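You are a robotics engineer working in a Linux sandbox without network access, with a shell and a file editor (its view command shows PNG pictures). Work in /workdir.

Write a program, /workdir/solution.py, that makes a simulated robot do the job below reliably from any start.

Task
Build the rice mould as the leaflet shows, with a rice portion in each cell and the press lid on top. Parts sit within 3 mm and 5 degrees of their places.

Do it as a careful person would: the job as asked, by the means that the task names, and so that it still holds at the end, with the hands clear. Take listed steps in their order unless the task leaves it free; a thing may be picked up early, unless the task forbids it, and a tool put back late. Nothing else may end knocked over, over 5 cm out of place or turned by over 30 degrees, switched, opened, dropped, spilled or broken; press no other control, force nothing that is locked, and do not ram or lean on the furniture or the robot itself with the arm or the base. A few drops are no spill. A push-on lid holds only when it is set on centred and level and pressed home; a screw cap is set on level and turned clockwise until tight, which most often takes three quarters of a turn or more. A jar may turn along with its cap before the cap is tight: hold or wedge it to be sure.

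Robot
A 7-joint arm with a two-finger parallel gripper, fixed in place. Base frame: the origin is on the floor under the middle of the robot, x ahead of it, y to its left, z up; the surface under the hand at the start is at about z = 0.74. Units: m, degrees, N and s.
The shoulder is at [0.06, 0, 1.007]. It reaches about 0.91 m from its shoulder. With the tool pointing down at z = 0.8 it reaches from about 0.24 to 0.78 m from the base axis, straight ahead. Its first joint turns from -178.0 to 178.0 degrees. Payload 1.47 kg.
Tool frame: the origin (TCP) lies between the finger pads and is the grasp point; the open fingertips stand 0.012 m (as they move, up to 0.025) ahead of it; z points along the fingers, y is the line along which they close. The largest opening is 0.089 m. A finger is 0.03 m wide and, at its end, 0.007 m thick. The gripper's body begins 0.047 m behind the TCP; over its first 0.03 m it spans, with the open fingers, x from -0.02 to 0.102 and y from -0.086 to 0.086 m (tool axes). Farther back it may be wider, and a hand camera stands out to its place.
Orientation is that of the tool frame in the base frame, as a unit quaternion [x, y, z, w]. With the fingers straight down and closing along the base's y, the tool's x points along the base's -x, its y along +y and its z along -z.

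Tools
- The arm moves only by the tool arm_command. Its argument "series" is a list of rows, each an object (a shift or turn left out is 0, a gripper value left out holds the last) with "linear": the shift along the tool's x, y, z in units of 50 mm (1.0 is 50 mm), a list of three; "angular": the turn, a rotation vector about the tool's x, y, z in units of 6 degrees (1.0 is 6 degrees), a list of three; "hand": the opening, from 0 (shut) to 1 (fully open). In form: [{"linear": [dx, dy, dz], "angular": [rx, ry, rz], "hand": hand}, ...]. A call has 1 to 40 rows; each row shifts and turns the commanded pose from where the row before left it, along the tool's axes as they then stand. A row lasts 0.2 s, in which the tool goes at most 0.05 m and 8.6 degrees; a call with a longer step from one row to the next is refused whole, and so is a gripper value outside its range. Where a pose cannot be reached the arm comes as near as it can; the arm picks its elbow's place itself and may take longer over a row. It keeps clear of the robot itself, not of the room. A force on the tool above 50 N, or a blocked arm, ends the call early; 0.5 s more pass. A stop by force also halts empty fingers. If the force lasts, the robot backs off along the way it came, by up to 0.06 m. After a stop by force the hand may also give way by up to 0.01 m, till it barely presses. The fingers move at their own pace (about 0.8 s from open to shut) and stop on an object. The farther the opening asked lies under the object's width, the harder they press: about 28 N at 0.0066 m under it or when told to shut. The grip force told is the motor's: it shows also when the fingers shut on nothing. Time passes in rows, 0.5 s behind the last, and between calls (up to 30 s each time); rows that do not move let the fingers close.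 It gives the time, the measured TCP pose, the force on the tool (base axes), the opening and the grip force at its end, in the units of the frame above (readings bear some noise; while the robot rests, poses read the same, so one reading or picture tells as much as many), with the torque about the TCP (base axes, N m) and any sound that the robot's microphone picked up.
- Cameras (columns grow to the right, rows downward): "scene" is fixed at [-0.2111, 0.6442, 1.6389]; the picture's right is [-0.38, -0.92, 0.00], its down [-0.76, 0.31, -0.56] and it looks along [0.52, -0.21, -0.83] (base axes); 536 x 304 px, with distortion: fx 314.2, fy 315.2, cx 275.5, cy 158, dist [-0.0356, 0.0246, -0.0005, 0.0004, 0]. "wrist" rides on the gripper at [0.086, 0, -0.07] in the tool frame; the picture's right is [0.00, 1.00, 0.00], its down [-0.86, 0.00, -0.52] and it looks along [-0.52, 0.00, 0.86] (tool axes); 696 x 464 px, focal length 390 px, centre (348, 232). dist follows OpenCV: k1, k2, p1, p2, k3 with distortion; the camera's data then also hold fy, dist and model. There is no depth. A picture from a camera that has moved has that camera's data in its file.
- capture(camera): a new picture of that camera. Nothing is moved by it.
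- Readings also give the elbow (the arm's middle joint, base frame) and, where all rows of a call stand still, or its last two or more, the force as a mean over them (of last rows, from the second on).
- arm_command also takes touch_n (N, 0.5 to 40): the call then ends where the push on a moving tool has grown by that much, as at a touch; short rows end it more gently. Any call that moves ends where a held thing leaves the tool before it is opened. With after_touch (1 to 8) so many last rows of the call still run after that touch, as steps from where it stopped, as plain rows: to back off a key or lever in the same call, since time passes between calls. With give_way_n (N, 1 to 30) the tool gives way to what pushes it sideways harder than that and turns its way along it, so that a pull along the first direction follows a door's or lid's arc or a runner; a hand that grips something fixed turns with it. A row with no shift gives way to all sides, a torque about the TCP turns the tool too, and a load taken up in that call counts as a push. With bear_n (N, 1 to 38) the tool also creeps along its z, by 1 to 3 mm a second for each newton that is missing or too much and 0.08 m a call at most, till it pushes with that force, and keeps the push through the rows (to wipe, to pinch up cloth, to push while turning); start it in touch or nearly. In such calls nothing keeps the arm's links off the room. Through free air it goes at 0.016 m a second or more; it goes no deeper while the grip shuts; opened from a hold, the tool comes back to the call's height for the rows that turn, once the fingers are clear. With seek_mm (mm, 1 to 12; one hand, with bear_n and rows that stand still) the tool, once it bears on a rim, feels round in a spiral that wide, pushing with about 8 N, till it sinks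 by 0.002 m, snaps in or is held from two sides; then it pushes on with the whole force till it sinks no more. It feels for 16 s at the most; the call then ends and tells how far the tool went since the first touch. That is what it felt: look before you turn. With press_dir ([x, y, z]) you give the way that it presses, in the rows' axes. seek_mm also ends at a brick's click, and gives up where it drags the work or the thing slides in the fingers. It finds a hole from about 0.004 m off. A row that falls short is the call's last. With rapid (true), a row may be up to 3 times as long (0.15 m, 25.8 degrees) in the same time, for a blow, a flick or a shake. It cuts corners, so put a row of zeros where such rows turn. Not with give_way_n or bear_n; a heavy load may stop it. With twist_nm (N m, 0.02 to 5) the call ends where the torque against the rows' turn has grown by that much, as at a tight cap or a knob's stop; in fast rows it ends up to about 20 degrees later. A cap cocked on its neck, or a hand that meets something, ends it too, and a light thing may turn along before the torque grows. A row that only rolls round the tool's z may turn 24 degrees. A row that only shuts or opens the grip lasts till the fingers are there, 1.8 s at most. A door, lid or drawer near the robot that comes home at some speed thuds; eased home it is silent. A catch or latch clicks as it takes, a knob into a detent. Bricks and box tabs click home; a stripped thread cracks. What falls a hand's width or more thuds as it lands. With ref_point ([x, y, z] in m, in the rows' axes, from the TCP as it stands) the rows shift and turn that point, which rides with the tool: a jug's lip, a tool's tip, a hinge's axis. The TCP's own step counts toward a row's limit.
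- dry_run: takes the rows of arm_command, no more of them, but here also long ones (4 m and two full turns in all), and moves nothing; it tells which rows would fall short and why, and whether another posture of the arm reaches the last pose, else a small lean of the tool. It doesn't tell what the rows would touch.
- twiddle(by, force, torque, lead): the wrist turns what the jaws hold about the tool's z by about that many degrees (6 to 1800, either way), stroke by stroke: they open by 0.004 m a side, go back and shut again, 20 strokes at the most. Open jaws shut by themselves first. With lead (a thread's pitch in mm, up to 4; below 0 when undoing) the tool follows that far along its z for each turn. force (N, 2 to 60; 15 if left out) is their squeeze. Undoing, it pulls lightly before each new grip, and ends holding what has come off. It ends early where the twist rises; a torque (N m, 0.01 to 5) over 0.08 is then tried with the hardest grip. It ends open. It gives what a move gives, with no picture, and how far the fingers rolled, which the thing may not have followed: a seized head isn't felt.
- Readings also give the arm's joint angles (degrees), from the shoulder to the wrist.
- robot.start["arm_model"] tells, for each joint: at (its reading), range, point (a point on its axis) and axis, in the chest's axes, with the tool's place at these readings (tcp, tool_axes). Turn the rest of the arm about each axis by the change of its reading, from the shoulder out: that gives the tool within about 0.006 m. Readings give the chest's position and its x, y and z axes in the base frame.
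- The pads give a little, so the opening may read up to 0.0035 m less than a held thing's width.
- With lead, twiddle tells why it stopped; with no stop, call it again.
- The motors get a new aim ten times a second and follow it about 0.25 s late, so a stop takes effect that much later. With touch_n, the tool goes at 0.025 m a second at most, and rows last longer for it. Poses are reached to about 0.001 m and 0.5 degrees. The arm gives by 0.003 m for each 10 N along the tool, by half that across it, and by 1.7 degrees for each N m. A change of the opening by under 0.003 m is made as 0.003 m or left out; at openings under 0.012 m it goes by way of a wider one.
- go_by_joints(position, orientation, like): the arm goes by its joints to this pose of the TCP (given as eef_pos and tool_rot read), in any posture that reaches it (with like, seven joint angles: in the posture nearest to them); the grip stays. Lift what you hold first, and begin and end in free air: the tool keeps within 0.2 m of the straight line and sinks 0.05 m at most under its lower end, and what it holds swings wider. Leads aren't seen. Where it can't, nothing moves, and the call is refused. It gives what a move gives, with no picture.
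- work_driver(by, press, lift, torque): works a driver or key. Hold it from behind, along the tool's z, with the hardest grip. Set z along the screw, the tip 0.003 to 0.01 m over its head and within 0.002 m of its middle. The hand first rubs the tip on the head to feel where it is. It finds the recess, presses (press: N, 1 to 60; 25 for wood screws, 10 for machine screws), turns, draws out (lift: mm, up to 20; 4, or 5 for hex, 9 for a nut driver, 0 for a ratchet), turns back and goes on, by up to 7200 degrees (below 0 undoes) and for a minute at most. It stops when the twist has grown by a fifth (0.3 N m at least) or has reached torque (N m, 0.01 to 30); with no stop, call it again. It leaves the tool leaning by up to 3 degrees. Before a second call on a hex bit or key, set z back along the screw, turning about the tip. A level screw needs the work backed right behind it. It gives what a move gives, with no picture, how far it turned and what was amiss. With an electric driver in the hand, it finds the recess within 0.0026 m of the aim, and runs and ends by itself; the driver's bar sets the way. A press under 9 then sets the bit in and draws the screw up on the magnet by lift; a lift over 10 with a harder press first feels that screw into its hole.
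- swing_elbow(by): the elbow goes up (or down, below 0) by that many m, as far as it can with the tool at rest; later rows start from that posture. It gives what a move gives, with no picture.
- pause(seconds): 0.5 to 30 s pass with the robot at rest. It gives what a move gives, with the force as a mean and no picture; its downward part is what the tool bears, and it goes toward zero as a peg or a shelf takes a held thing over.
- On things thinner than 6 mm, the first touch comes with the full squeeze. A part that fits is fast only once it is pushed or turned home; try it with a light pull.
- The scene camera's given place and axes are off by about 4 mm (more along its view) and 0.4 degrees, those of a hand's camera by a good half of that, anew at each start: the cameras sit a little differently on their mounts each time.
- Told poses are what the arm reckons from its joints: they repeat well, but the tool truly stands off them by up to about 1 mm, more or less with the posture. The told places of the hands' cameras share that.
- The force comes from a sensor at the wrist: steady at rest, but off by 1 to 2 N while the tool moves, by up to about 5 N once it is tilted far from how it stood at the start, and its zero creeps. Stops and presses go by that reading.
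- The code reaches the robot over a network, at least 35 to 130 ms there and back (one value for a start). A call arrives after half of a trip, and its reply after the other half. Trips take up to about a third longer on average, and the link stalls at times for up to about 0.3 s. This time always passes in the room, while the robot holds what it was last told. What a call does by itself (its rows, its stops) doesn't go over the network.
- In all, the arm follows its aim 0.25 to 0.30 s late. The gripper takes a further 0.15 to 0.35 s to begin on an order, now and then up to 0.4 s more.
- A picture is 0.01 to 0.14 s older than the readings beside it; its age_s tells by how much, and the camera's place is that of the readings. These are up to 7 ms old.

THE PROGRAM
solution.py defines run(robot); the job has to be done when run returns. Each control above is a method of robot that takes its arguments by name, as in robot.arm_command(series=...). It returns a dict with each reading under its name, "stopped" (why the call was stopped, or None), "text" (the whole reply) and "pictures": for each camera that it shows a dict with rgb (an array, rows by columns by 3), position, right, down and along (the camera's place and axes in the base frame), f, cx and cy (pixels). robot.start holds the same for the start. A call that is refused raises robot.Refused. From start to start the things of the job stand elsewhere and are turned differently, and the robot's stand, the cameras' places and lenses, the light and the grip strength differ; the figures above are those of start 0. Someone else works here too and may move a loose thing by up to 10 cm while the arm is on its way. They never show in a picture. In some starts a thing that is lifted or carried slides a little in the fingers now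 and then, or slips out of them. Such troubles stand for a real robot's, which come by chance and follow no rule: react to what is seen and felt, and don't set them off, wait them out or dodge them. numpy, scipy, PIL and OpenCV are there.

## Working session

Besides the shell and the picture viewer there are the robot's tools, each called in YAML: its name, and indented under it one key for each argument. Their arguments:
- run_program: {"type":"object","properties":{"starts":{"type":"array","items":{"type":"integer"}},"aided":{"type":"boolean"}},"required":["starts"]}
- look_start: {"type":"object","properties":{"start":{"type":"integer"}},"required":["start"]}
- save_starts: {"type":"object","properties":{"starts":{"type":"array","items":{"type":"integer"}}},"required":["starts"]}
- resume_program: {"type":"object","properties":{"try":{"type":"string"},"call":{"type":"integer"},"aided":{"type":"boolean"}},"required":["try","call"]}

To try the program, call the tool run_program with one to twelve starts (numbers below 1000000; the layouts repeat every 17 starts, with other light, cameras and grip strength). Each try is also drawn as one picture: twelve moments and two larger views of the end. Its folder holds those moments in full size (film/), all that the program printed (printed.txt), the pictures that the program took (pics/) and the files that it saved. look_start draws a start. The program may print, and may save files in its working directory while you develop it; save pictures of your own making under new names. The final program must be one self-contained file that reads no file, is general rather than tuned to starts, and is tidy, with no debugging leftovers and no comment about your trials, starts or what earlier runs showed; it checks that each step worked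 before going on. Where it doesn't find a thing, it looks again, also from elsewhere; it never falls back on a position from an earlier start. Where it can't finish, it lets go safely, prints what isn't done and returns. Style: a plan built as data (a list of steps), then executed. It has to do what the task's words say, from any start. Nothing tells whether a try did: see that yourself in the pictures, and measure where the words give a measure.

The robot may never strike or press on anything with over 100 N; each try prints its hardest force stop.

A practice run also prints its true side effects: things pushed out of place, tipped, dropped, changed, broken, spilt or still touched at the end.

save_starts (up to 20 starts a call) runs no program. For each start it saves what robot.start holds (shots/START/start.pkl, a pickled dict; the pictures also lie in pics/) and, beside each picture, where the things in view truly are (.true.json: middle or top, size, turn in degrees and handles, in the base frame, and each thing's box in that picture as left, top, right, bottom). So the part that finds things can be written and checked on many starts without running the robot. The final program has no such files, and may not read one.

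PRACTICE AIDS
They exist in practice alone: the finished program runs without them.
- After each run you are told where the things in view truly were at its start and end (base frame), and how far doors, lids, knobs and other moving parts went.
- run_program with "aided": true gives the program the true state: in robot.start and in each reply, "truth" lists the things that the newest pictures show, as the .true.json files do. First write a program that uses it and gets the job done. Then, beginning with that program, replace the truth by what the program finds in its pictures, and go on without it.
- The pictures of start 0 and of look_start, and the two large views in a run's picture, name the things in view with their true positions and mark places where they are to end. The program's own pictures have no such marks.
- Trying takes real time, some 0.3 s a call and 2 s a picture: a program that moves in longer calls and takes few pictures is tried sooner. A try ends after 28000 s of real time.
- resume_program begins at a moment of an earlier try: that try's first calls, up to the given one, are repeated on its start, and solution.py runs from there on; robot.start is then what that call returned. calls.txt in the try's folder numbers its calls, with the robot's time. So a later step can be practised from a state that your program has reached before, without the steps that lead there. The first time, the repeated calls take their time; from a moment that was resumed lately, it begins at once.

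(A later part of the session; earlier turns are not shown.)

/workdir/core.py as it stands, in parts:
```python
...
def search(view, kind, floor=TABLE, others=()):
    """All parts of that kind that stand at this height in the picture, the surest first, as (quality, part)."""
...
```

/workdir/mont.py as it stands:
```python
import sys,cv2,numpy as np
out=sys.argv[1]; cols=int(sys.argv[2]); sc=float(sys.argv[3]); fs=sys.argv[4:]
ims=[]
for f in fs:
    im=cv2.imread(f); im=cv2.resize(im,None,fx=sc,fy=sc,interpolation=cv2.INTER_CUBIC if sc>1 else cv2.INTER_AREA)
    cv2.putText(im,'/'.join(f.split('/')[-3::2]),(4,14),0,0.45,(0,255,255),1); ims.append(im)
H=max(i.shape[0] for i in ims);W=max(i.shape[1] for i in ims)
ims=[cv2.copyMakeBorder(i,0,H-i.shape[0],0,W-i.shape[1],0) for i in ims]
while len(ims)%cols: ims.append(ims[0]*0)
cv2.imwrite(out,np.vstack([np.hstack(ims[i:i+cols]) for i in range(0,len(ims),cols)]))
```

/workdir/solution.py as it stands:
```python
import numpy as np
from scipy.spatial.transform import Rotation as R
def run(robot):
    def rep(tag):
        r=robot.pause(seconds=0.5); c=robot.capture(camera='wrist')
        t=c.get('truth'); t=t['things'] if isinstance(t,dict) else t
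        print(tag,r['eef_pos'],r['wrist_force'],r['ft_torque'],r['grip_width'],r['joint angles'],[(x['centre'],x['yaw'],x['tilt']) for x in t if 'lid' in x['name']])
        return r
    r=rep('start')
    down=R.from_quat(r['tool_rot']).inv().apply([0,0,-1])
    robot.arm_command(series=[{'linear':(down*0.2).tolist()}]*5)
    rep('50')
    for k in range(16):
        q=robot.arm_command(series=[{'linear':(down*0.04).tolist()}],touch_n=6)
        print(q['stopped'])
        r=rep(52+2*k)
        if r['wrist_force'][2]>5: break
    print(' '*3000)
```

```bash
cd /workdir && cp final_027.py solution.py; cut -c1-260 runs/029_start103/printed.txt; P=runs/029_start103/pics; ls $P | grep png | tr '\n' ' '; python3 mont.py o.png 3 0.75 $(ls $P/*_wrist.png | sed -n '1p;2p;3p;10p;13p;$p')
```

```text
start [0.3808, 0.0358, 0.9297] [0.3, 0.4, -2.7] [-0.05, 0.06, 0.0] 0.0221 [21.2, -22.4, -11.9, 143.8, -8.3, 64.1, -23.8] [([0.381, 0.036, 0.904], 38.0, 0)]
50 [0.3809, 0.0361, 0.8799] [0.4, 0.4, -2.6] [-0.04, 0.08, 0.01] 0.0221 [20.9, -17.5, -12.5, 148.7, -8.4, 54.4, -23.7] [([0.381, 0.036, 0.854], 38.0, 0)]
None
52 [0.3809, 0.0359, 0.8781] [0.3, 0.3, -2.7] [-0.03, 0.06, 0.0] 0.0221 [20.9, -17.3, -12.5, 148.9, -8.4, 54.0, -23.7] [([0.381, 0.036, 0.852], 38.0, 0)]
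None
54 [0.3808, 0.036, 0.8762] [0.3, -0.2, -2.7] [0.03, 0.05, -0.01] 0.0221 [20.9, -17.1, -12.6, 149.1, -8.4, 53.6, -23.7] [([0.381, 0.036, 0.85], 38.0, 0)]
None
56 [0.3807, 0.0358, 0.8742] [0.5, 0.1, -2.7] [-0.01, 0.09, 0.0] 0.0221 [20.9, -16.9, -12.6, 149.2, -8.4, 53.2, -23.7] [([0.381, 0.036, 0.848], 38.0, 0)]
None
58 [0.3808, 0.0359, 0.8722] [0.7, 0.0, -2.6] [0.01, 0.13, -0.01] 0.0221 [20.9, -16.7, -12.6, 149.4, -8.4, 52.9, -23.7] [([0.38, 0.036, 0.846], 38.0, 0)]
None
60 [0.3807, 0.0355, 0.8695] [0.4, -0.2, -2.6] [0.03, 0.08, 0.0] 0.0221 [20.9, -16.3, -12.6, 149.6, -8.4, 52.3, -23.8] [([0.381, 0.036, 0.844], 38.0, 0)]
None
62 [0.3808, 0.0359, 0.8679] [0.3, -0.3, -2.6] [0.04, 0.06, 0.0] 0.0221 [20.9, -16.1, -12.7, 149.7, -8.4, 51.9, -23.8] [([0.381, 0.036, 0.842], 38.0, 0)]
None
64 [0.3806, 0.0358, 0.8657] [0.3, -0.2, -2.5] [0.04, 0.06, 0.0] 0.0221 [20.9, -15.9, -12.7, 149.9, -8.4, 51.5, -23.8] [([0.381, 0.036, 0.84], 38.0, 0)]
None
66 [0.3809, 0.0356, 0.8645] [1.1, -0.6, -0.8] [-0.08, 0.13, 0.07] 0.0221 [20.9, -15.5, -12.6, 149.8, -8.6, 51.5, -23.7] [([0.381, 0.035, 0.839], 38.0, 0)]
None
68 [0.3813, 0.0356, 0.8629] [1.2, 0.1, 1.4] [-0.25, 0.29, 0.05] 0.0221 [20.9, -15.0, -12.6, 149.7, -8.6, 51.4, -23.6] [([0.381, 0.035, 0.837], 38.0, 1)]
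None
70 [0.3811, 0.0353, 0.8614] [1.2, 0.4, 1.8] [-0.28, 0.32, 0.03] 0.0221 [20.9, -14.8, -12.6, 149.8, -8.6, 51.1, -23.6] [([0.381, 0.035, 0.835], 38.0, 2)]
None
72 [0.3813, 0.0354, 0.8592] [1.5, 0.3, 2.2] [-0.27, 0.31, 0.05] 0.0221 [20.9, -14.5, -12.6, 149.9, -8.6, 50.7, -23.6] [([0.381, 0.035, 0.833], 38.0, 3)]
None
74 [0.3813, 0.036, 0.858] [1.4, -0.1, 3.8] [-0.13, 0.31, 0.07] 0.0221 [20.9, -14.5, -12.7, 150.1, -8.4, 50.2, -23.8] [([0.381, 0.036, 0.832], 38.0, 4)]
None
76 [0.3822, 0.0361, 0.8576] [1.0, -0.5, 5.9] [-0.06, 0.25, 0.12] 0.0221 [20.9, -14.4, -12.8, 150.2, -8.3, 49.8, -24.0] [([0.382, 0.036, 0.832], 38.0, 3)]
                                                                                                                                                                                                                                                                    
341_wrist.png 344_wrist.png 347_wrist.png 350_wrist.png 353_wrist.png 356_wrist.png 359_wrist.png 362_wrist.png 366_wrist.png 369_wrist.png 372_wrist.png 375_wrist.png 378_wrist.png 381_wrist.png 384_wrist.png 
```

View /workdir/o.png

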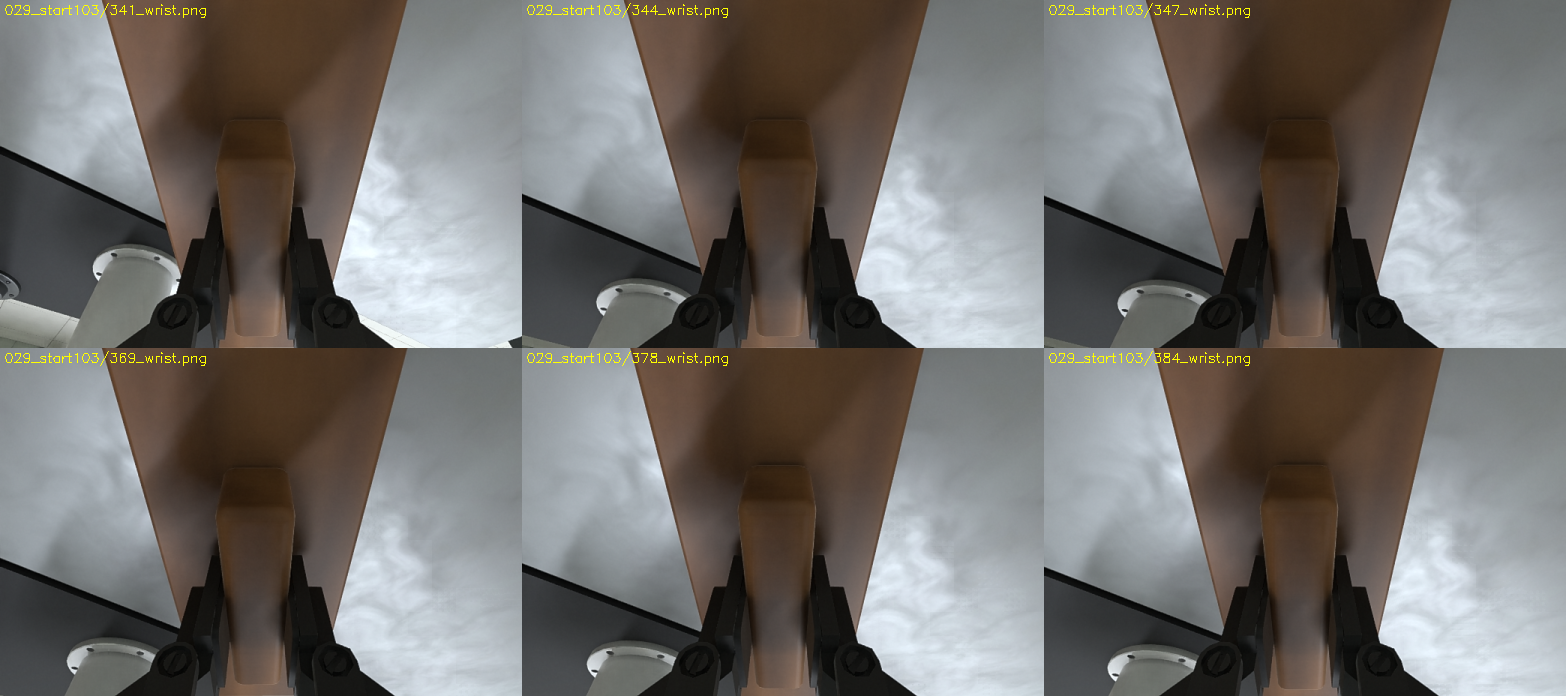

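```bash
cd /workdir && sed -n '/== rice portion 1/,/== rice portion 3/p' runs/028_start103/printed.txt | cut -c1-200; P=runs/028_start103/pics; ls $P | grep wrist.png | tr '\n' ' '; python3 mont.py o.png 3 0.75 $(ls $P/*_wrist.png | tail -18 | head -9); echo; grep -h -A1 "check rice" runs/0[12]*_start*/printed.txt | grep placed | awk '{print $3,$4,$5,$7,$9}' | tr -d 'T()' | python3 -c "
import sys,numpy as np
a=np.array([l.split() for l in sys.stdin if 'none' not in l and len(l.split())==5],float); print(len(a)); print(np.percentile(a,[0,1,5,50,95,99,100],axis=0).round(1)); print(a[(a[:,2]>1.5)|(a[:,4]>5)])"
```

```text
 283.4 == rice portion 1
 283.4 grasp rice r 0.548 0 30 0 0.019 0.033
 289.8   confirm rice [-10.18 -2.53 0.00 | 0.00 0.00 -10.55] T(15.4 2.8 0.0 yaw 4 tilt 0)
 294.9   grip 0.0328 4.2 [-0.1, 0.2, -0.4] [0.05 0.03 -0.51 | -0.12 0.01 0.11]
 302.5   inhand 0.0328 4.2 T(14.3 1.0 -0.1 yaw 4 tilt 2)
 302.5   held [6.06 0.00 -0.11 | 0.00 -0.00 0.00] T(8.2 1.0 0.0 yaw 4 tilt 2)
 302.5   track [1. 1. 1.] [0.23 0.47 0.00 | 0.00 0.00 0.13] [0.30 -0.08 0.00 | 0.00 0.00 0.10] [0.15 1.02 0.00 | 0.00 0.00 0.15]
 309.9   track [1. 1. 1.] [0.11 0.03 0.00 | 0.00 0.00 -0.14] [0.42 -0.03 0.00 | 0.00 0.00 -0.20] [-0.19 0.09 0.00 | 0.00 0.00 -0.07]
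 309.9   check rice 0.96215725
 309.9   placed T(-2.7 1.5 8.5 yaw 4 tilt 42)
 309.9 == rice portion 2
 309.9 grasp rice r 0.552 0 -18 0 0.019 0.033
 314.6   confirm rice [5.62 -1.15 0.00 | 0.00 0.00 -4.91] T(-0.5 0.1 0.0 yaw -0 tilt 0)
 319.9   grip 0.032 3.7 [0.6, 0.1, 0.5] [0.68 0.60 0.02 | -0.28 -0.18 0.20]
 326.1   inhand 0.032 3.6 T(0.0 0.4 0.5 yaw -0 tilt 1)
 326.1   held [1.24 0.00 0.02 | -0.00 -0.00 -0.00] T(-1.2 0.4 0.5 yaw -0 tilt 1)
 326.1   track [0.99 0.98 1.  ] [-0.33 -0.20 0.00 | 0.00 0.00 0.02] [0.01 -0.16 0.00 | 0.00 0.00 -0.04] [-0.67 -0.24 0.00 | 0.00 0.00 0.08]
 333.3   track [1. 1. 1.] [-0.03 0.22 0.00 | 0.00 0.00 -0.03] [0.33 0.22 0.00 | 0.00 0.00 -0.08] [-0.40 0.23 0.00 | 0.00 0.00 0.02]
 333.3   check rice 0.9779847
 333.3   placed T(-2.4 0.9 -0.5 yaw -0 tilt 0)
 333.3 == rice portion 3
000_wrist.png 003_wrist.png 007_wrist.png 011_wrist.png 015_wrist.png 018_wrist.png 022_wrist.png 027_wrist.png 038_wrist.png 041_wrist.png 049_wrist.png 055_wrist.png 066_wrist.png 069_wrist.png 077_wrist.png 083_wrist.png 094_wrist.png 101_wrist.png 107_wrist.png 117_wrist.png 124_wrist.png 130_wrist.png 140_wrist.png 147_wrist.png 152_wrist.png 163_wrist.png 170_wrist.png 175_wrist.png 185_wrist.png 192_wrist.png 197_wrist.png 207_wrist.png 214_wrist.png 219_wrist.png 229_wrist.png 236_wrist.png 240_wrist.png 249_wrist.png 256_wrist.png 260_wrist.png 270_wrist.png 276_wrist.png 280_wrist.png 285_wrist.png 289_wrist.png 298_wrist.png 305_wrist.png 309_wrist.png 319_wrist.png 325_wrist.png 328_wrist.png 337_wrist.png 365_wrist.png 
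105
[[ -2.7  -1.3  -0.5  -2.    0. ]
 [ -2.4  -1.2  -0.5  -1.    0. ]
 [ -1.7  -1.1  -0.5  -1.    0. ]
 [  0.    0.2  -0.5   0.    0. ]
 [  2.    1.5  -0.5   1.    0. ]
 [  2.5   2.4  -0.5   2.   40.3]
 [  3.7   4.1   8.5   4.  135. ]]
[[  2.    0.2  -0.5  -2.  135. ]
 [ -2.7   1.5   8.5   4.   42. ]]
```

View /workdir/o.png

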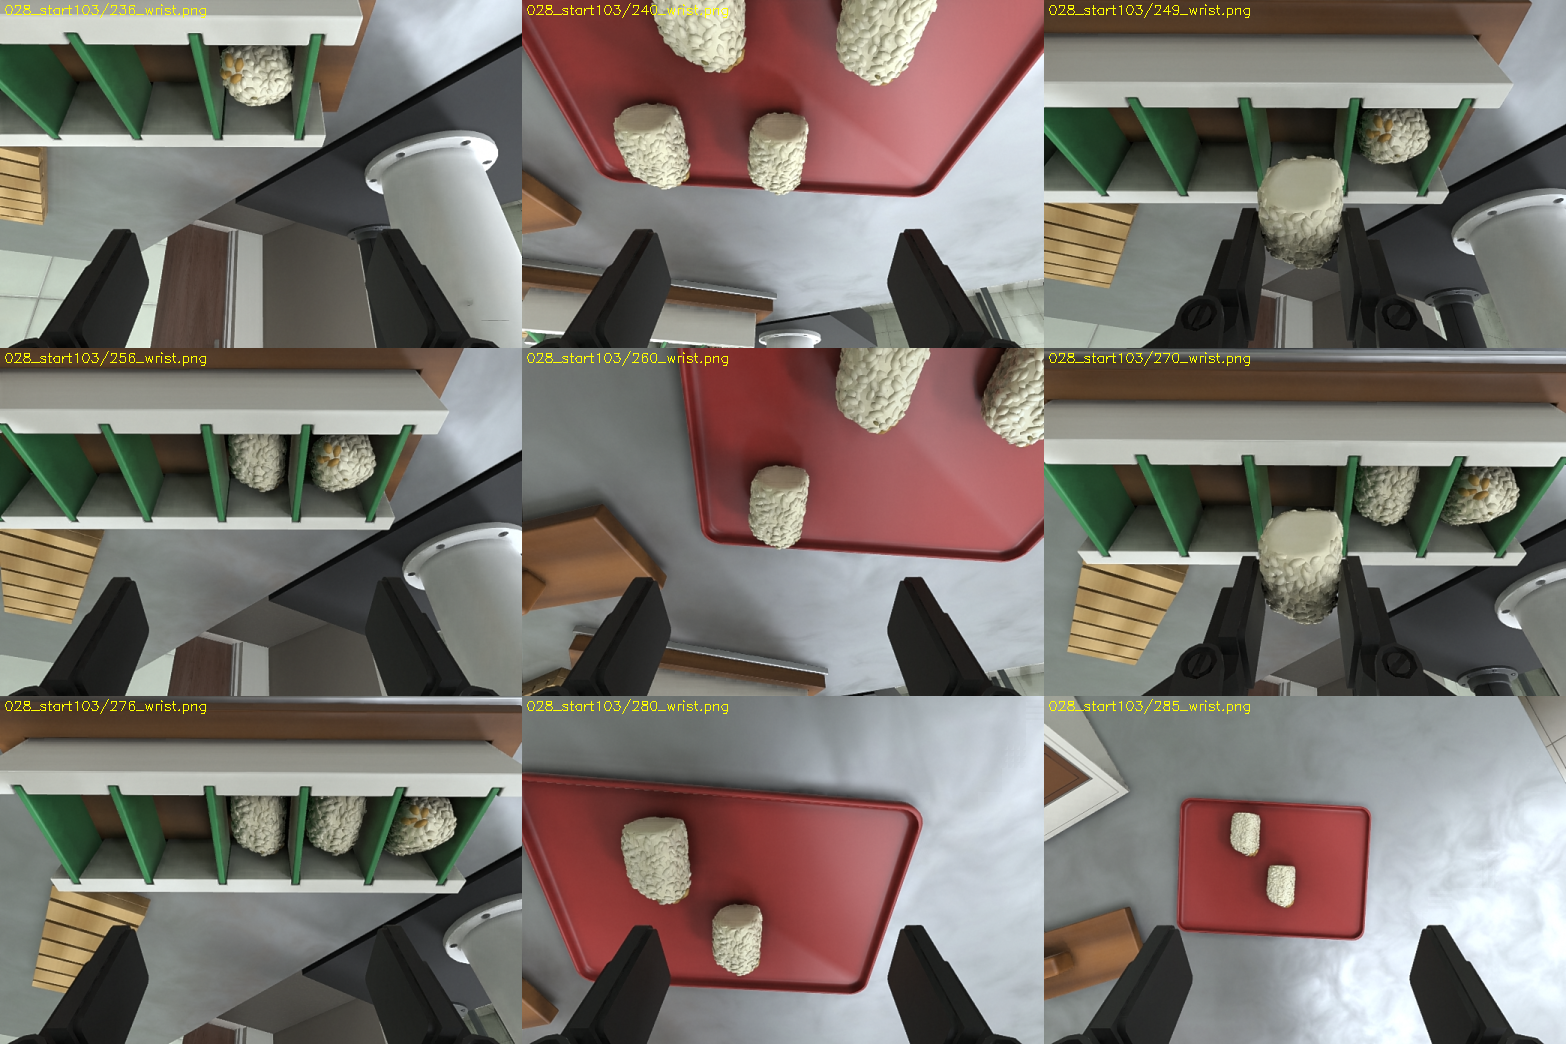

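```bash
cd /workdir && P=runs/028_start103/pics; python3 mont.py o.png 2 1.0 $P/219_wrist.png $P/229_wrist.png $P/018_wrist.png $P/022_wrist.png; grep -h -E -B1 "confirm rice" runs/0[12]*_start*/printed.txt | grep -v '^--' | paste - - | python3 -c "
import sys,re,numpy as np
rows=[]
for l in sys.stdin:
    m=re.search(r'grasp rice r (\S+) (\S+) (\S+) (\S+) (\S+) (\S+).*confirm rice \[(\S+) (\S+) .* (\S+)\] T\((\S+) (\S+) \S+ yaw (\S+)',l)
    if m: rows.append([float(x) for x in m.groups()])
a=np.array(rows); print(len(a))
for p in sorted(set(a[:,2])):
    b=a[a[:,2]==p]; print(p,len(b),'w',sorted(set(b[:,5])),'Tx',np.abs(b[:,9]).max(),'Ty',np.abs(b[:,10]).max(),'yaw',np.abs(b[:,11]).max(),'shift',np.abs(b[:,6]).max())
"
```

```text
123
-18.0 2 w [np.float64(0.033)] Tx 1.5 Ty 1.0 yaw 1.0 shift 5.62
-12.0 2 w [np.float64(0.033), np.float64(0.051)] Tx 3.2 Ty 0.7 yaw 2.0 shift 4.98
-6.0 1 w [np.float64(0.051)] Tx 4.0 Ty 1.7 yaw 1.0 shift 1.21
0.0 114 w [np.float64(0.033), np.float64(0.051)] Tx 2.9 Ty 4.3 yaw 14.0 shift 5.59
6.0 1 w [np.float64(0.033)] Tx 0.9 Ty 0.6 yaw 3.0 shift 3.1
12.0 2 w [np.float64(0.033)] Tx 0.9 Ty 1.2 yaw 4.0 shift 3.19
30.0 1 w [np.float64(0.033)] Tx 15.4 Ty 2.8 yaw 4.0 shift 10.18
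```

View /workdir/o.png

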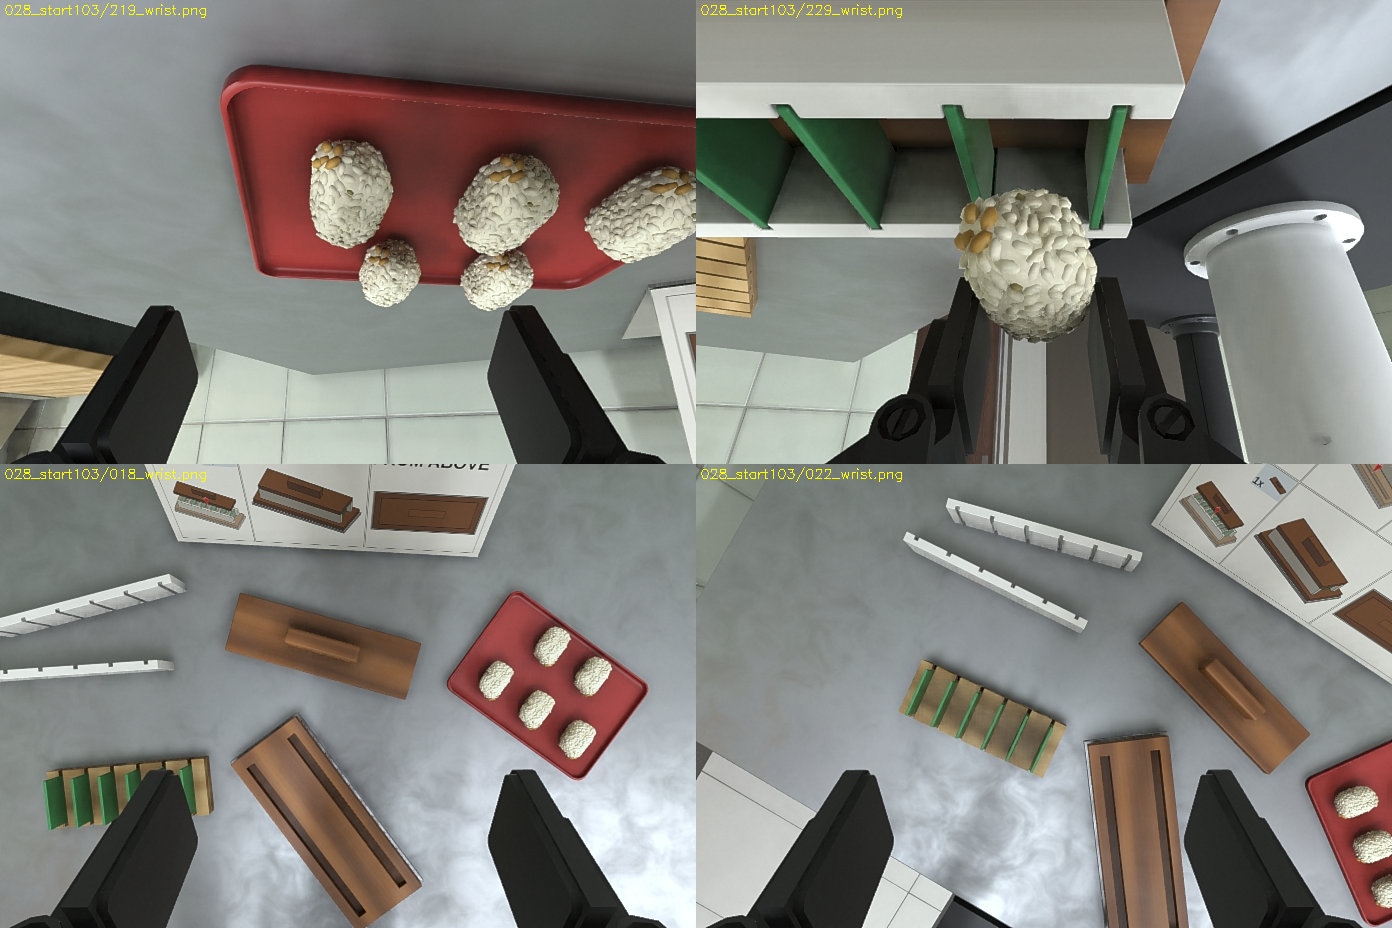

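```bash
cd /workdir && for f in runs/0[12]*_start*/printed.txt; do sed -n '/== press lid/,$p' $f | grep -E "seat|centre \[ ?-?0\.0|placed|hold quality" | awk '{$1="";printf "%s", $0}' | sed -E 's/\| [-0-9. ]+\] \[[^]]*\] \[[^]]*\]/]/g' ; echo; done | grep centre | cut -c1-170
```

```text
 seat 0 [0.47 0.32 -0.03 ] centre [0.09 -8.68 -0.61 | -0.09 -0.15 0.04] [ 0.1 -0.9 -3. ] placed T(0.6 0.3 -0.0 yaw 0 tilt 0)
 hold quality 1.00 seat 0 [0.09 -0.10 -2.02 ] centre [ 0.003 -0.0028] centre [ 0.0085 -0.0077] placed T(1.1 -0.5 -0.0 yaw -0 tilt 0)
 hold quality 0.98 seat 0 [-0.07 -1.59 0.04 ] centre [ 0.0038 -0.0015] centre [ 0.0078 -0.0076] placed T(1.5 -1.1 -0.0 yaw 0 tilt 0)
 hold quality 1.00 seat 0 [0.13 0.28 0.32 ] centre [ 0.005 -0.0008] centre [ 0.0095 -0.0062] placed T(1.9 0.7 -0.0 yaw 0 tilt 0)
 hold quality 1.00 seat 0 [-0.20 -0.00 -0.60 ] centre [ 0.0047 -0.0007] centre [ 0.0087 -0.007 ] placed T(0.7 -0.2 0.0 yaw 0 tilt 0)
 hold quality 1.00 seat 0 [-0.04 -0.96 0.24 ] centre [ 0.0025 -0.0036] centre [ 0.008 -0.0075] placed T(0.0 -1.4 0.0 yaw -0 tilt 0)
 hold quality 0.92 seat 0 [0.48 0.43 0.24 ] centre [ 0.003 -0.0029] centre [ 0.0084 -0.0071] placed T(-0.3 0.0 0.0 yaw 0 tilt 0)
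 hold quality 1.00 seat 0 [0.37 0.03 -0.10 ] centre [ 0.0027 -0.0028] centre [ 0.0068 -0.0088] placed T(-0.5 -2.6 -0.0 yaw 0 tilt 0)
 hold quality 1.00 seat 0 [-0.14 0.11 -0.06 ] centre [ 0.0032 -0.0024] centre [ 0.0081 -0.0076] placed T(0.0 0.1 0.0 yaw 0 tilt 0)
 hold quality 0.94 seat 0 [0.37 0.27 -0.06 ] centre [ 0.0026 -0.0029] centre [ 0.0086 -0.0069] placed T(0.8 1.8 0.0 yaw 0 tilt 1)
 hold quality 1.00 seat 0 [0.06 0.17 -2.65 ] seat 0.0015 [0.06 0.17 -2.55 ] seat 0.003 [0.25 -0.14 -2.35 ] centre [ 0.0028 -0.0029] centre [ 0.0091 -0.007 ] placed T(-1.0
 hold quality 0.95 seat 0 [-0.10 -0.43 0.05 ] centre [ 0.003 -0.0027] centre [ 0.0063 -0.0091] placed T(-1.6 -1.9 0.0 yaw -0 tilt 0)
 hold quality 0.94 seat 0 [0.02 -0.42 0.11 ] centre [ 0.0032 -0.0024] centre [ 0.0088 -0.0068] placed T(-0.8 1.1 -0.0 yaw -0 tilt 0)
 hold quality 1.00 seat 0 [0.09 -0.12 0.21 ] centre [ 0.0033 -0.002 ] centre [ 0.0079 -0.0075] placed T(0.2 -0.7 -0.0 yaw -0 tilt 0)
 hold quality 1.00 seat 0 [-0.02 -0.05 0.53 ] centre [ 0.0046 -0.0013] centre [ 0.009 -0.0065] placed T(2.3 0.5 0.0 yaw 0 tilt 0)
 hold quality 0.70 seat 0 [-0.10 0.43 0.75 ] centre [ 0.0026 -0.0031] centre [ 0.009 -0.0069] placed T(-0.5 1.5 0.0 yaw 1 tilt 0)
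 hold quality 1.00 seat 0 [0.42 -0.12 0.12 ] centre [ 0.0029 -0.0022] centre [ 0.008 -0.0072] placed T(0.0 0.3 -0.0 yaw 0 tilt 0)
 hold quality 0.94 seat 0 [-0.36 -0.03 -1.10 ] centre [ 0.0017 -0.0041] centre [ 0.0076 -0.0083] placed T(0.4 -0.3 0.0 yaw 0 tilt 0)
 hold quality 1.00 hold quality 0.98 hold quality 1.00 hold quality 0.99 hold quality 1.00 hold quality 1.00 seat 0 [0.07 -1.38 -0.06 ] centre [ 0.0033 -0.0024] centre [ 
 hold quality 0.83 seat 0 [-2.05 0.54 -12.81 ] seat 0.0015 [-0.87 -0.26 -9.02 ] seat 0.003 [-0.91 0.17 -8.61 ] centre [ 0.0044 -0.0044] centre [ 0.0088 -0.0089] placed T(
```

```bash
cd /workdir && awk '$2>305 && $2<316' runs/028_start103/calls.txt | paste - - -; cat > x_poke.py <<'EOF'
import numpy as np
from scipy.spatial.transform import Rotation as R
def run(robot):
    def rep(tag):
        r=robot.pause(seconds=0.5); c=robot.capture(camera='wrist')
        t=c.get('truth'); t=t['things'] if isinstance(t,dict) else t
        print(tag,r['eef_pos'],r['wrist_force'],r['joint angles'][3],[(x['name'][:4],x['centre'],x['yaw'],x['tilt']) for x in t if ('rice' in x['name'] or 'wall' in x['name']) and x['centre'][1]>-0.1])
        return r
    rep('start')
    q=(R.from_euler('z',38+90-180,degrees=True)*R.from_euler('x',180,degrees=True))
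    r=robot.go_by_joints(position=[0.3075,-0.0217,0.806+0.024+0.04],orientation=q.as_quat().tolist(),like=[-5,-20,0,155,0,60,47])
    robot.arm_command(series=[{'hand':0.0}])
    rep('over')
    def mv(d,n=1,**k):
        q=robot.arm_command(series=[{'linear':(np.array(d)/50/n).tolist()}]*n,**k); return q['stopped']
    print(mv((0,0,46),12,touch_n=2)); rep('touch')
    for size in (3,5):
        rows=[{'linear':[s*0.02,0,0]} for s in [1]*size+[-1]*(2*size)+[1]*size]
        robot.arm_command(series=rows,bear_n=4); r=rep('wiggle %d'%size)
        if r['eef_pos'][2]<0.826: break
    mv((0,0,-40),2); robot.arm_command(series=[{'hand':1.0}]); rep('end')
    print(' '*3000)
EOF
cp x_poke.py solution.py
```

```text
199 305.4 s arm_command	200 306.6 s arm_command	201 307.6 s arm_command
202 309.9 s arm_command	203 309.9 s capture	204 312.6 s go_by_joints
205 313.5 s arm_command	206 314.6 s pause	207 314.6 s capture
```

resume_program:
  try: "028_start103"
  call: 203
  aided: true

```text
start 103: the program ran to its end; ended at 333 s after 19 calls; force stops 0; side effects: none; picture: runs/030_start103/film.png
truly, at the start (base frame, m): mould base middle [0.38, 0.035, 0.753], turned -142.0 degrees; slotted wall middle [0.673, 0.37, 0.765], turned -74.0 degrees; slotted wall middle [0.585, 0.39, 0.765], turned 95.0 degrees; divider middle [0.407, 0.403, 0.772], turned -84.0 degrees; divider middle [0.411, 0.367, 0.772], turned -84.0 degrees; divider middle [0.415, 0.332, 0.772], turned -84.0 degrees; divider middle [0.419, 0.296, 0.772], turned -84.0 degrees; divider middle [0.423, 0.26, 0.772], turned -84.0 degrees; divider middle [0.427, 0.224, 0.772], turned -84.0 degrees; rice portion middle [0.587, -0.19, 0.76], turned -124.0 degrees; rice portion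 middle [0.547, -0.248, 0.76], turned -124.0 degrees; rice portion middle [0.508, -0.305, 0.76], turned -124.0 degrees; rice portion middle [0.635, -0.265, 0.76], turned -124.0 degrees; rice portion middle [0.596, -0.322, 0.76], turned -124.0 degrees; press lid middle [0.628, 0.047, 0.764], turned -104.0 degrees; divider rack middle [0.417, 0.314, 0.751], turned -84.0 degrees
truly, at the end (base frame, m): mould base middle [0.38, 0.035, 0.753], turned -142.0 degrees; slotted wall middle [0.358, 0.063, 0.781], turned 38.0 degrees; slotted wall middle [0.402, 0.008, 0.781], turned -142.0 degrees; divider middle [0.435, 0.078, 0.786], turned -141.0 degrees; divider middle [0.326, -0.007, 0.786], turned -141.0 degrees; divider middle [0.398, 0.049, 0.786], turned -141.0 degrees; divider middle [0.362, 0.021, 0.786], turned 39.0 degrees; divider middle [0.29, -0.036, 0.786], turned -141.0 degrees; rice portion middle [0.587, -0.19, 0.76], turned -124.0 degrees; rice portion middle [0.547, -0.248, 0.76], turned -124.0 degrees; rice portion middle [0.309, -0.024, 0.791], turned 42.0 degrees; rice portion middle [0.635, -0.265, 0.76], turned -124.0 degrees; rice portion middle [0.596, -0.322, 0.76], turned -124.0 degrees; press lid middle [0.628, 0.047, 0.764], turned -104.0 degrees; divider rack middle [0.417, 0.313, 0.751], turned -84.0 degrees; red tray middle [0.581, -0.271, 0.745], turned -124.0 degrees
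```

```bash
cd /workdir && cp final_027.py solution.py; cut -c1-260 runs/030_start103/printed.txt; P=runs/030_start103/pics; python3 mont.py o.png 3 0.75 $(ls $P/*_wrist.png)
```

```text
start [0.3044, -0.0167, 0.8874] [0.5, 0.3, -0.2] 148.3 [('slot', [0.358, 0.063, 0.781], 38.0, 0), ('slot', [0.402, 0.008, 0.781], -142.0, 0), ('rice', [0.309, -0.024, 0.791], 42.0, 42)]
over [0.3075, -0.0218, 0.8702] [0.0, 0.0, 0.2] 167.2 [('slot', [0.358, 0.063, 0.781], 38.0, 0), ('slot', [0.402, 0.008, 0.781], -142.0, 0), ('rice', [0.309, -0.024, 0.791], 42.0, 42)]
stopped in row 10: the force on the tool changed by as much as was asked; the commanded pose now lies on the row's line, as far along as the tool got
touch [0.3082, -0.0219, 0.84] [0.1, 0.3, 0.2] 169.8 [('slot', [0.358, 0.063, 0.781], 38.0, 0), ('slot', [0.402, 0.008, 0.781], -142.0, 1), ('rice', [0.309, -0.024, 0.791], 42.0, 41)]
wiggle 3 [0.3082, -0.0218, 0.8385] [1.4, -1.4, 3.6] 170.3 [('slot', [0.358, 0.063, 0.781], 38.0, 0), ('slot', [0.402, 0.008, 0.781], -142.0, 0), ('rice', [0.309, -0.024, 0.79], 42.0, 42)]
wiggle 5 [0.308, -0.022, 0.8388] [1.1, -0.7, 3.1] 170.2 [('slot', [0.358, 0.063, 0.781], 38.0, 0), ('slot', [0.402, 0.008, 0.781], -142.0, 0), ('rice', [0.308, -0.024, 0.79], 42.0, 42)]
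end [0.3077, -0.0213, 0.8781] [-0.1, 0.1, 0.0] 166.5 [('slot', [0.358, 0.063, 0.781], 38.0, 0), ('slot', [0.402, 0.008, 0.781], -142.0, 1), ('rice', [0.309, -0.024, 0.791], 42.0, 41)]
                                                                                                                                                                                                                                                                    
```

View /workdir/o.png

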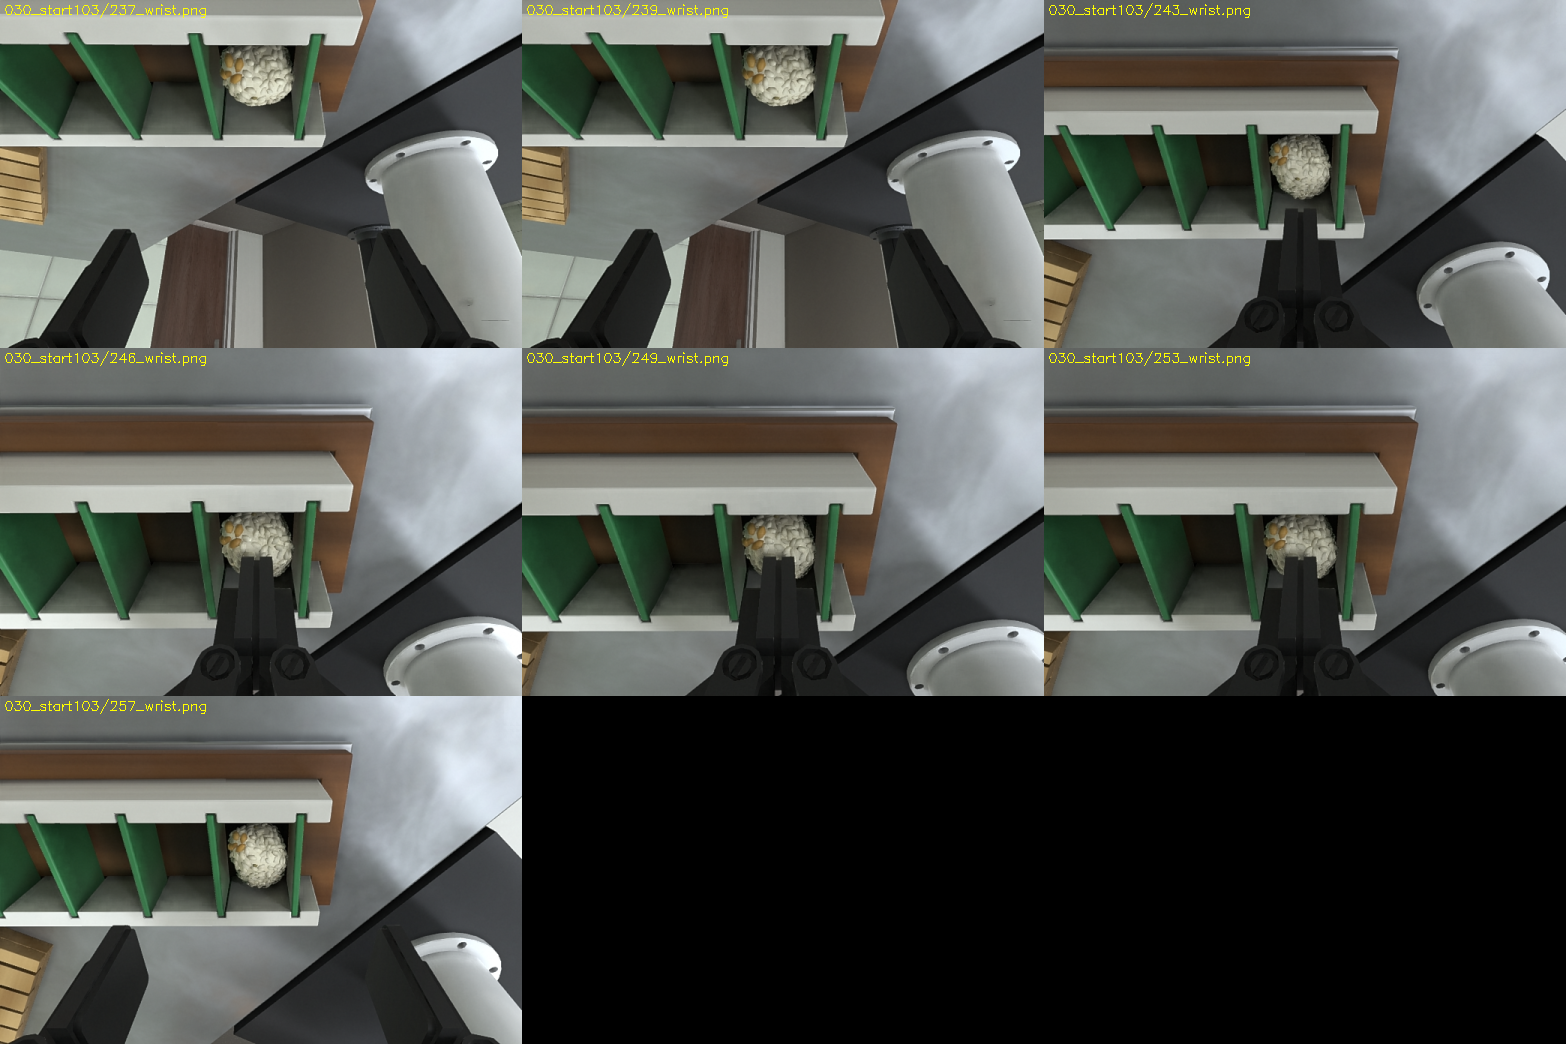

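```bash
cd /workdir && for d in runs/0*_start*; do if [ -f $d/solution.py ] && ! grep -q "forced\|def drop\|FORCE" $d/solution.py 2>/dev/null; then awk -v d=$d '/   grip /{g=$1} /LOST/{print d, $3,$4, "dt", $1-g, $(NF-6),$(NF-5),$(NF-4)}' $d/printed.txt; fi; done | cut -c6-; cat x_dropw.py
```

```text
014_start22 divider [0.35780303 dt 0.8 0.3856794 0.82178434] from
014_start24 rice [ dt 0.9 -0.15866106 0.81477134] from
014_start27 divider [0.56424468 dt 2 from base [
014_start28 rice [ dt 1.6 0.81424526] from base
014_start31 wall [0.74033917 dt 0.8 0.81255879] from base
015_start33 rice [488.48 dt 2.4 [488.48 -417.76 868.38
015_start33 lid [766.12 dt 0.8 [766.12 -161.82 790.34
015_start35 rice [586.57 dt 0.9 [586.57 -188.47 805.87
016_start38 lid [683.04 dt 1 [683.04 58.13 790.66
016_start43 divider [655.02 dt 1.3 [655.02 269.57 822.50
017_start60 wall [788.49 dt 2.6 [788.49 284.71 887.06
017_start60 rice [653.82 dt 6.2 [653.82 -88.57 868.52
017_start60 rice [634.84 dt 1 [634.84 -217.47 807.43
019_start51 divider [239.12 dt 4.4 [239.12 502.50 876.22
019_start51 divider [293.81 dt 7.8 [293.81 400.87 875.91
019_start53 divider [523.95 dt 3.9 [523.95 208.40 876.38
019_start53 divider [535.25 dt 7.7 [535.25 123.76 876.18
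019_start54 divider [562.99 dt 7.1 [562.99 61.96 876.60
019_start54 divider [467.65 dt 3.7 [467.65 322.94 876.51
019_start57 divider [477.91 dt 4.2 [477.91 207.57 875.65
019_start57 divider [535.94 dt 0.9 [535.94 336.60 821.65
019_start57 divider [535.18 dt 7 [535.18 158.59 875.86
020_start51 divider [220.91 dt 1 [220.91 535.03 821.60
020_start51 divider [235.90 dt 4.1 [235.90 507.33 875.70
020_start53 divider [528.82 dt 3.5 [528.82 225.87 876.36
020_start54 divider [549.48 dt 5.7 [549.48 97.21 875.89
020_start57 divider [497.71 dt 4 [497.71 262.01 875.68
020_start57 flat divider dt 0.9 [515.51 271.10 795.98
020_start57 flat divider dt 1 [521.72 275.79 796.08
020_start57 divider [535.20 dt 2.2 [535.20 231.38 875.85
020_start58 divider [552.45 dt 5.8 [552.45 233.70 876.14
020_start58 flat divider dt 1 [551.24 253.75 774.16
020_start58 flat divider dt 1 [553.08 250.03 773.96
020_start58 flat divider dt 1 [554.30 247.28 774.66
020_start59 divider [440.53 dt 4 [440.53 113.94 876.34
021_start51 wall [263.17 dt 4.8 [263.17 621.74 885.42
021_start53 wall [723.62 dt 5.1 [723.62 261.65 885.56
021_start54 wall [595.64 dt 6.4 [595.64 293.23 885.85
021_start56 wall [586.26 dt 6.2 [586.26 321.58 886.36
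021_start58 wall [587.13 dt 4.6 [587.13 286.39 884.75
021_start58 flat wall dt 0.9 [536.23 286.62 778.37
021_start60 wall [873.37 dt 4.4 [873.37 207.90 880.89
022_start51 wall [275.25 dt 4.6 [275.25 557.48 886.11
022_start51 wall [324.03 dt 3.4 [324.03 699.84 886.54
022_start56 wall [565.21 dt 7.1 [565.21 229.06 885.95
022_start58 wall [583.09 dt 5.3 [583.09 278.62 884.57
022_start61 wall [656.14 dt 6.7 [656.14 92.23 885.63
022_start62 wall [607.36 dt 5.2 [607.36 148.08 885.55
023_start51 divider [222.07 dt 3.9 [222.07 535.37 876.12
023_start53 divider [509.04 dt 4.1 [509.04 146.76 876.21
023_start57 wall [730.48 dt 1.4 [730.48 374.98 818.08
023_start57 divider [503.81 dt 4.5 [503.81 276.98 876.05
023_start57 flat divider dt 2.2 [523.04 285.64 841.00
023_start58 divider [566.46 dt 7.1 [566.46 219.27 875.98
023_start64 divider [556.40 dt 3.9 [556.40 251.35 875.71
023_start64 flat divider dt 4.7 [507.83 268.80 856.41
023_start64 flat divider dt 6.1 [528.19 270.48 853.82
023_start65 divider [545.79 dt 3.6 [545.79 202.73 876.28
023_start65 flat divider dt 0.9 [550.34 210.45 798.45
023_start65 flat divider dt 0.8 [578.86 213.23 797.53
023_start65 flat divider dt 1 [603.61 218.50 787.69
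024_start57 divider [539.02 dt 4.5 [539.02 187.44 876.31
024_start57 flat divider dt 3.5 [487.52 266.44 855.51
024_start57 divider [497.21 dt 4.2 [497.21 259.87 876.21
024_start64 wall [579.82 dt 2.8 [579.82 344.14 885.85
024_start64 divider [555.81 dt 4.4 [555.81 166.12 876.27
024_start64 divider [554.93 dt 4.2 [554.93 254.73 876.45
024_start65 wall [730.37 dt 2.2 [730.37 178.29 884.38
024_start65 wall [741.66 dt 0.9 [741.66 180.18 820.37
024_start65 wall [741.56 dt 1.2 [741.56 179.78 822.78
024_start65 divider [547.44 dt 2.6 [547.44 167.42 875.70
024_start65 divider [621.26 dt 35.5 [621.26 -164.87 880.70
024_start66 divider [583.00 dt 7.1 [583.00 1.49 876.47
024_start66 divider [558.89 dt 3.7 [558.89 168.10 876.59
024_start67 divider [445.32 dt 5.5 [445.32 58.21 876.05
024_start67 divider [509.20 dt 4.5 [509.20 138.28 875.19
028_start107 wall [495.80 dt 4.4 [495.80 181.38 900.60
028_start107 flat wall dt 2.1 [568.42 204.14 842.93
028_start107 wall [433.73 dt 9.1 [433.73 52.49 868.33

DROPS = {}
_put = put
def put(bench):
    kind = bench.held.kind
    rng = np.random.default_rng(int(abs(bench.arm.correction[0, 3]) * 1e7))
    if not DROPS:
        DROPS["wall"] = [0] * int(rng.integers(0, 2)) + [1]
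    if DROPS.get(kind) and DROPS[kind].pop(0):
        there, here = bench.above(tool_for(bench, bench.grasp.place)), bench.above(bench.arm.goal)
        t = rng.uniform(0.0, 0.4)
        tool = pose((there - here)[:3, 3] * t) @ here @ pose(turn=(rng.choice([-1, 1]) * 14, 0, rng.uniform(-12, 12)))
        bench.fly(tool)
        bench.arm.grip(0.07)
        note("DROPPED", kind, round(t, 2))
        raise Trouble("dropped")
    _put(bench)
PLAN = PLAN[:5]
```

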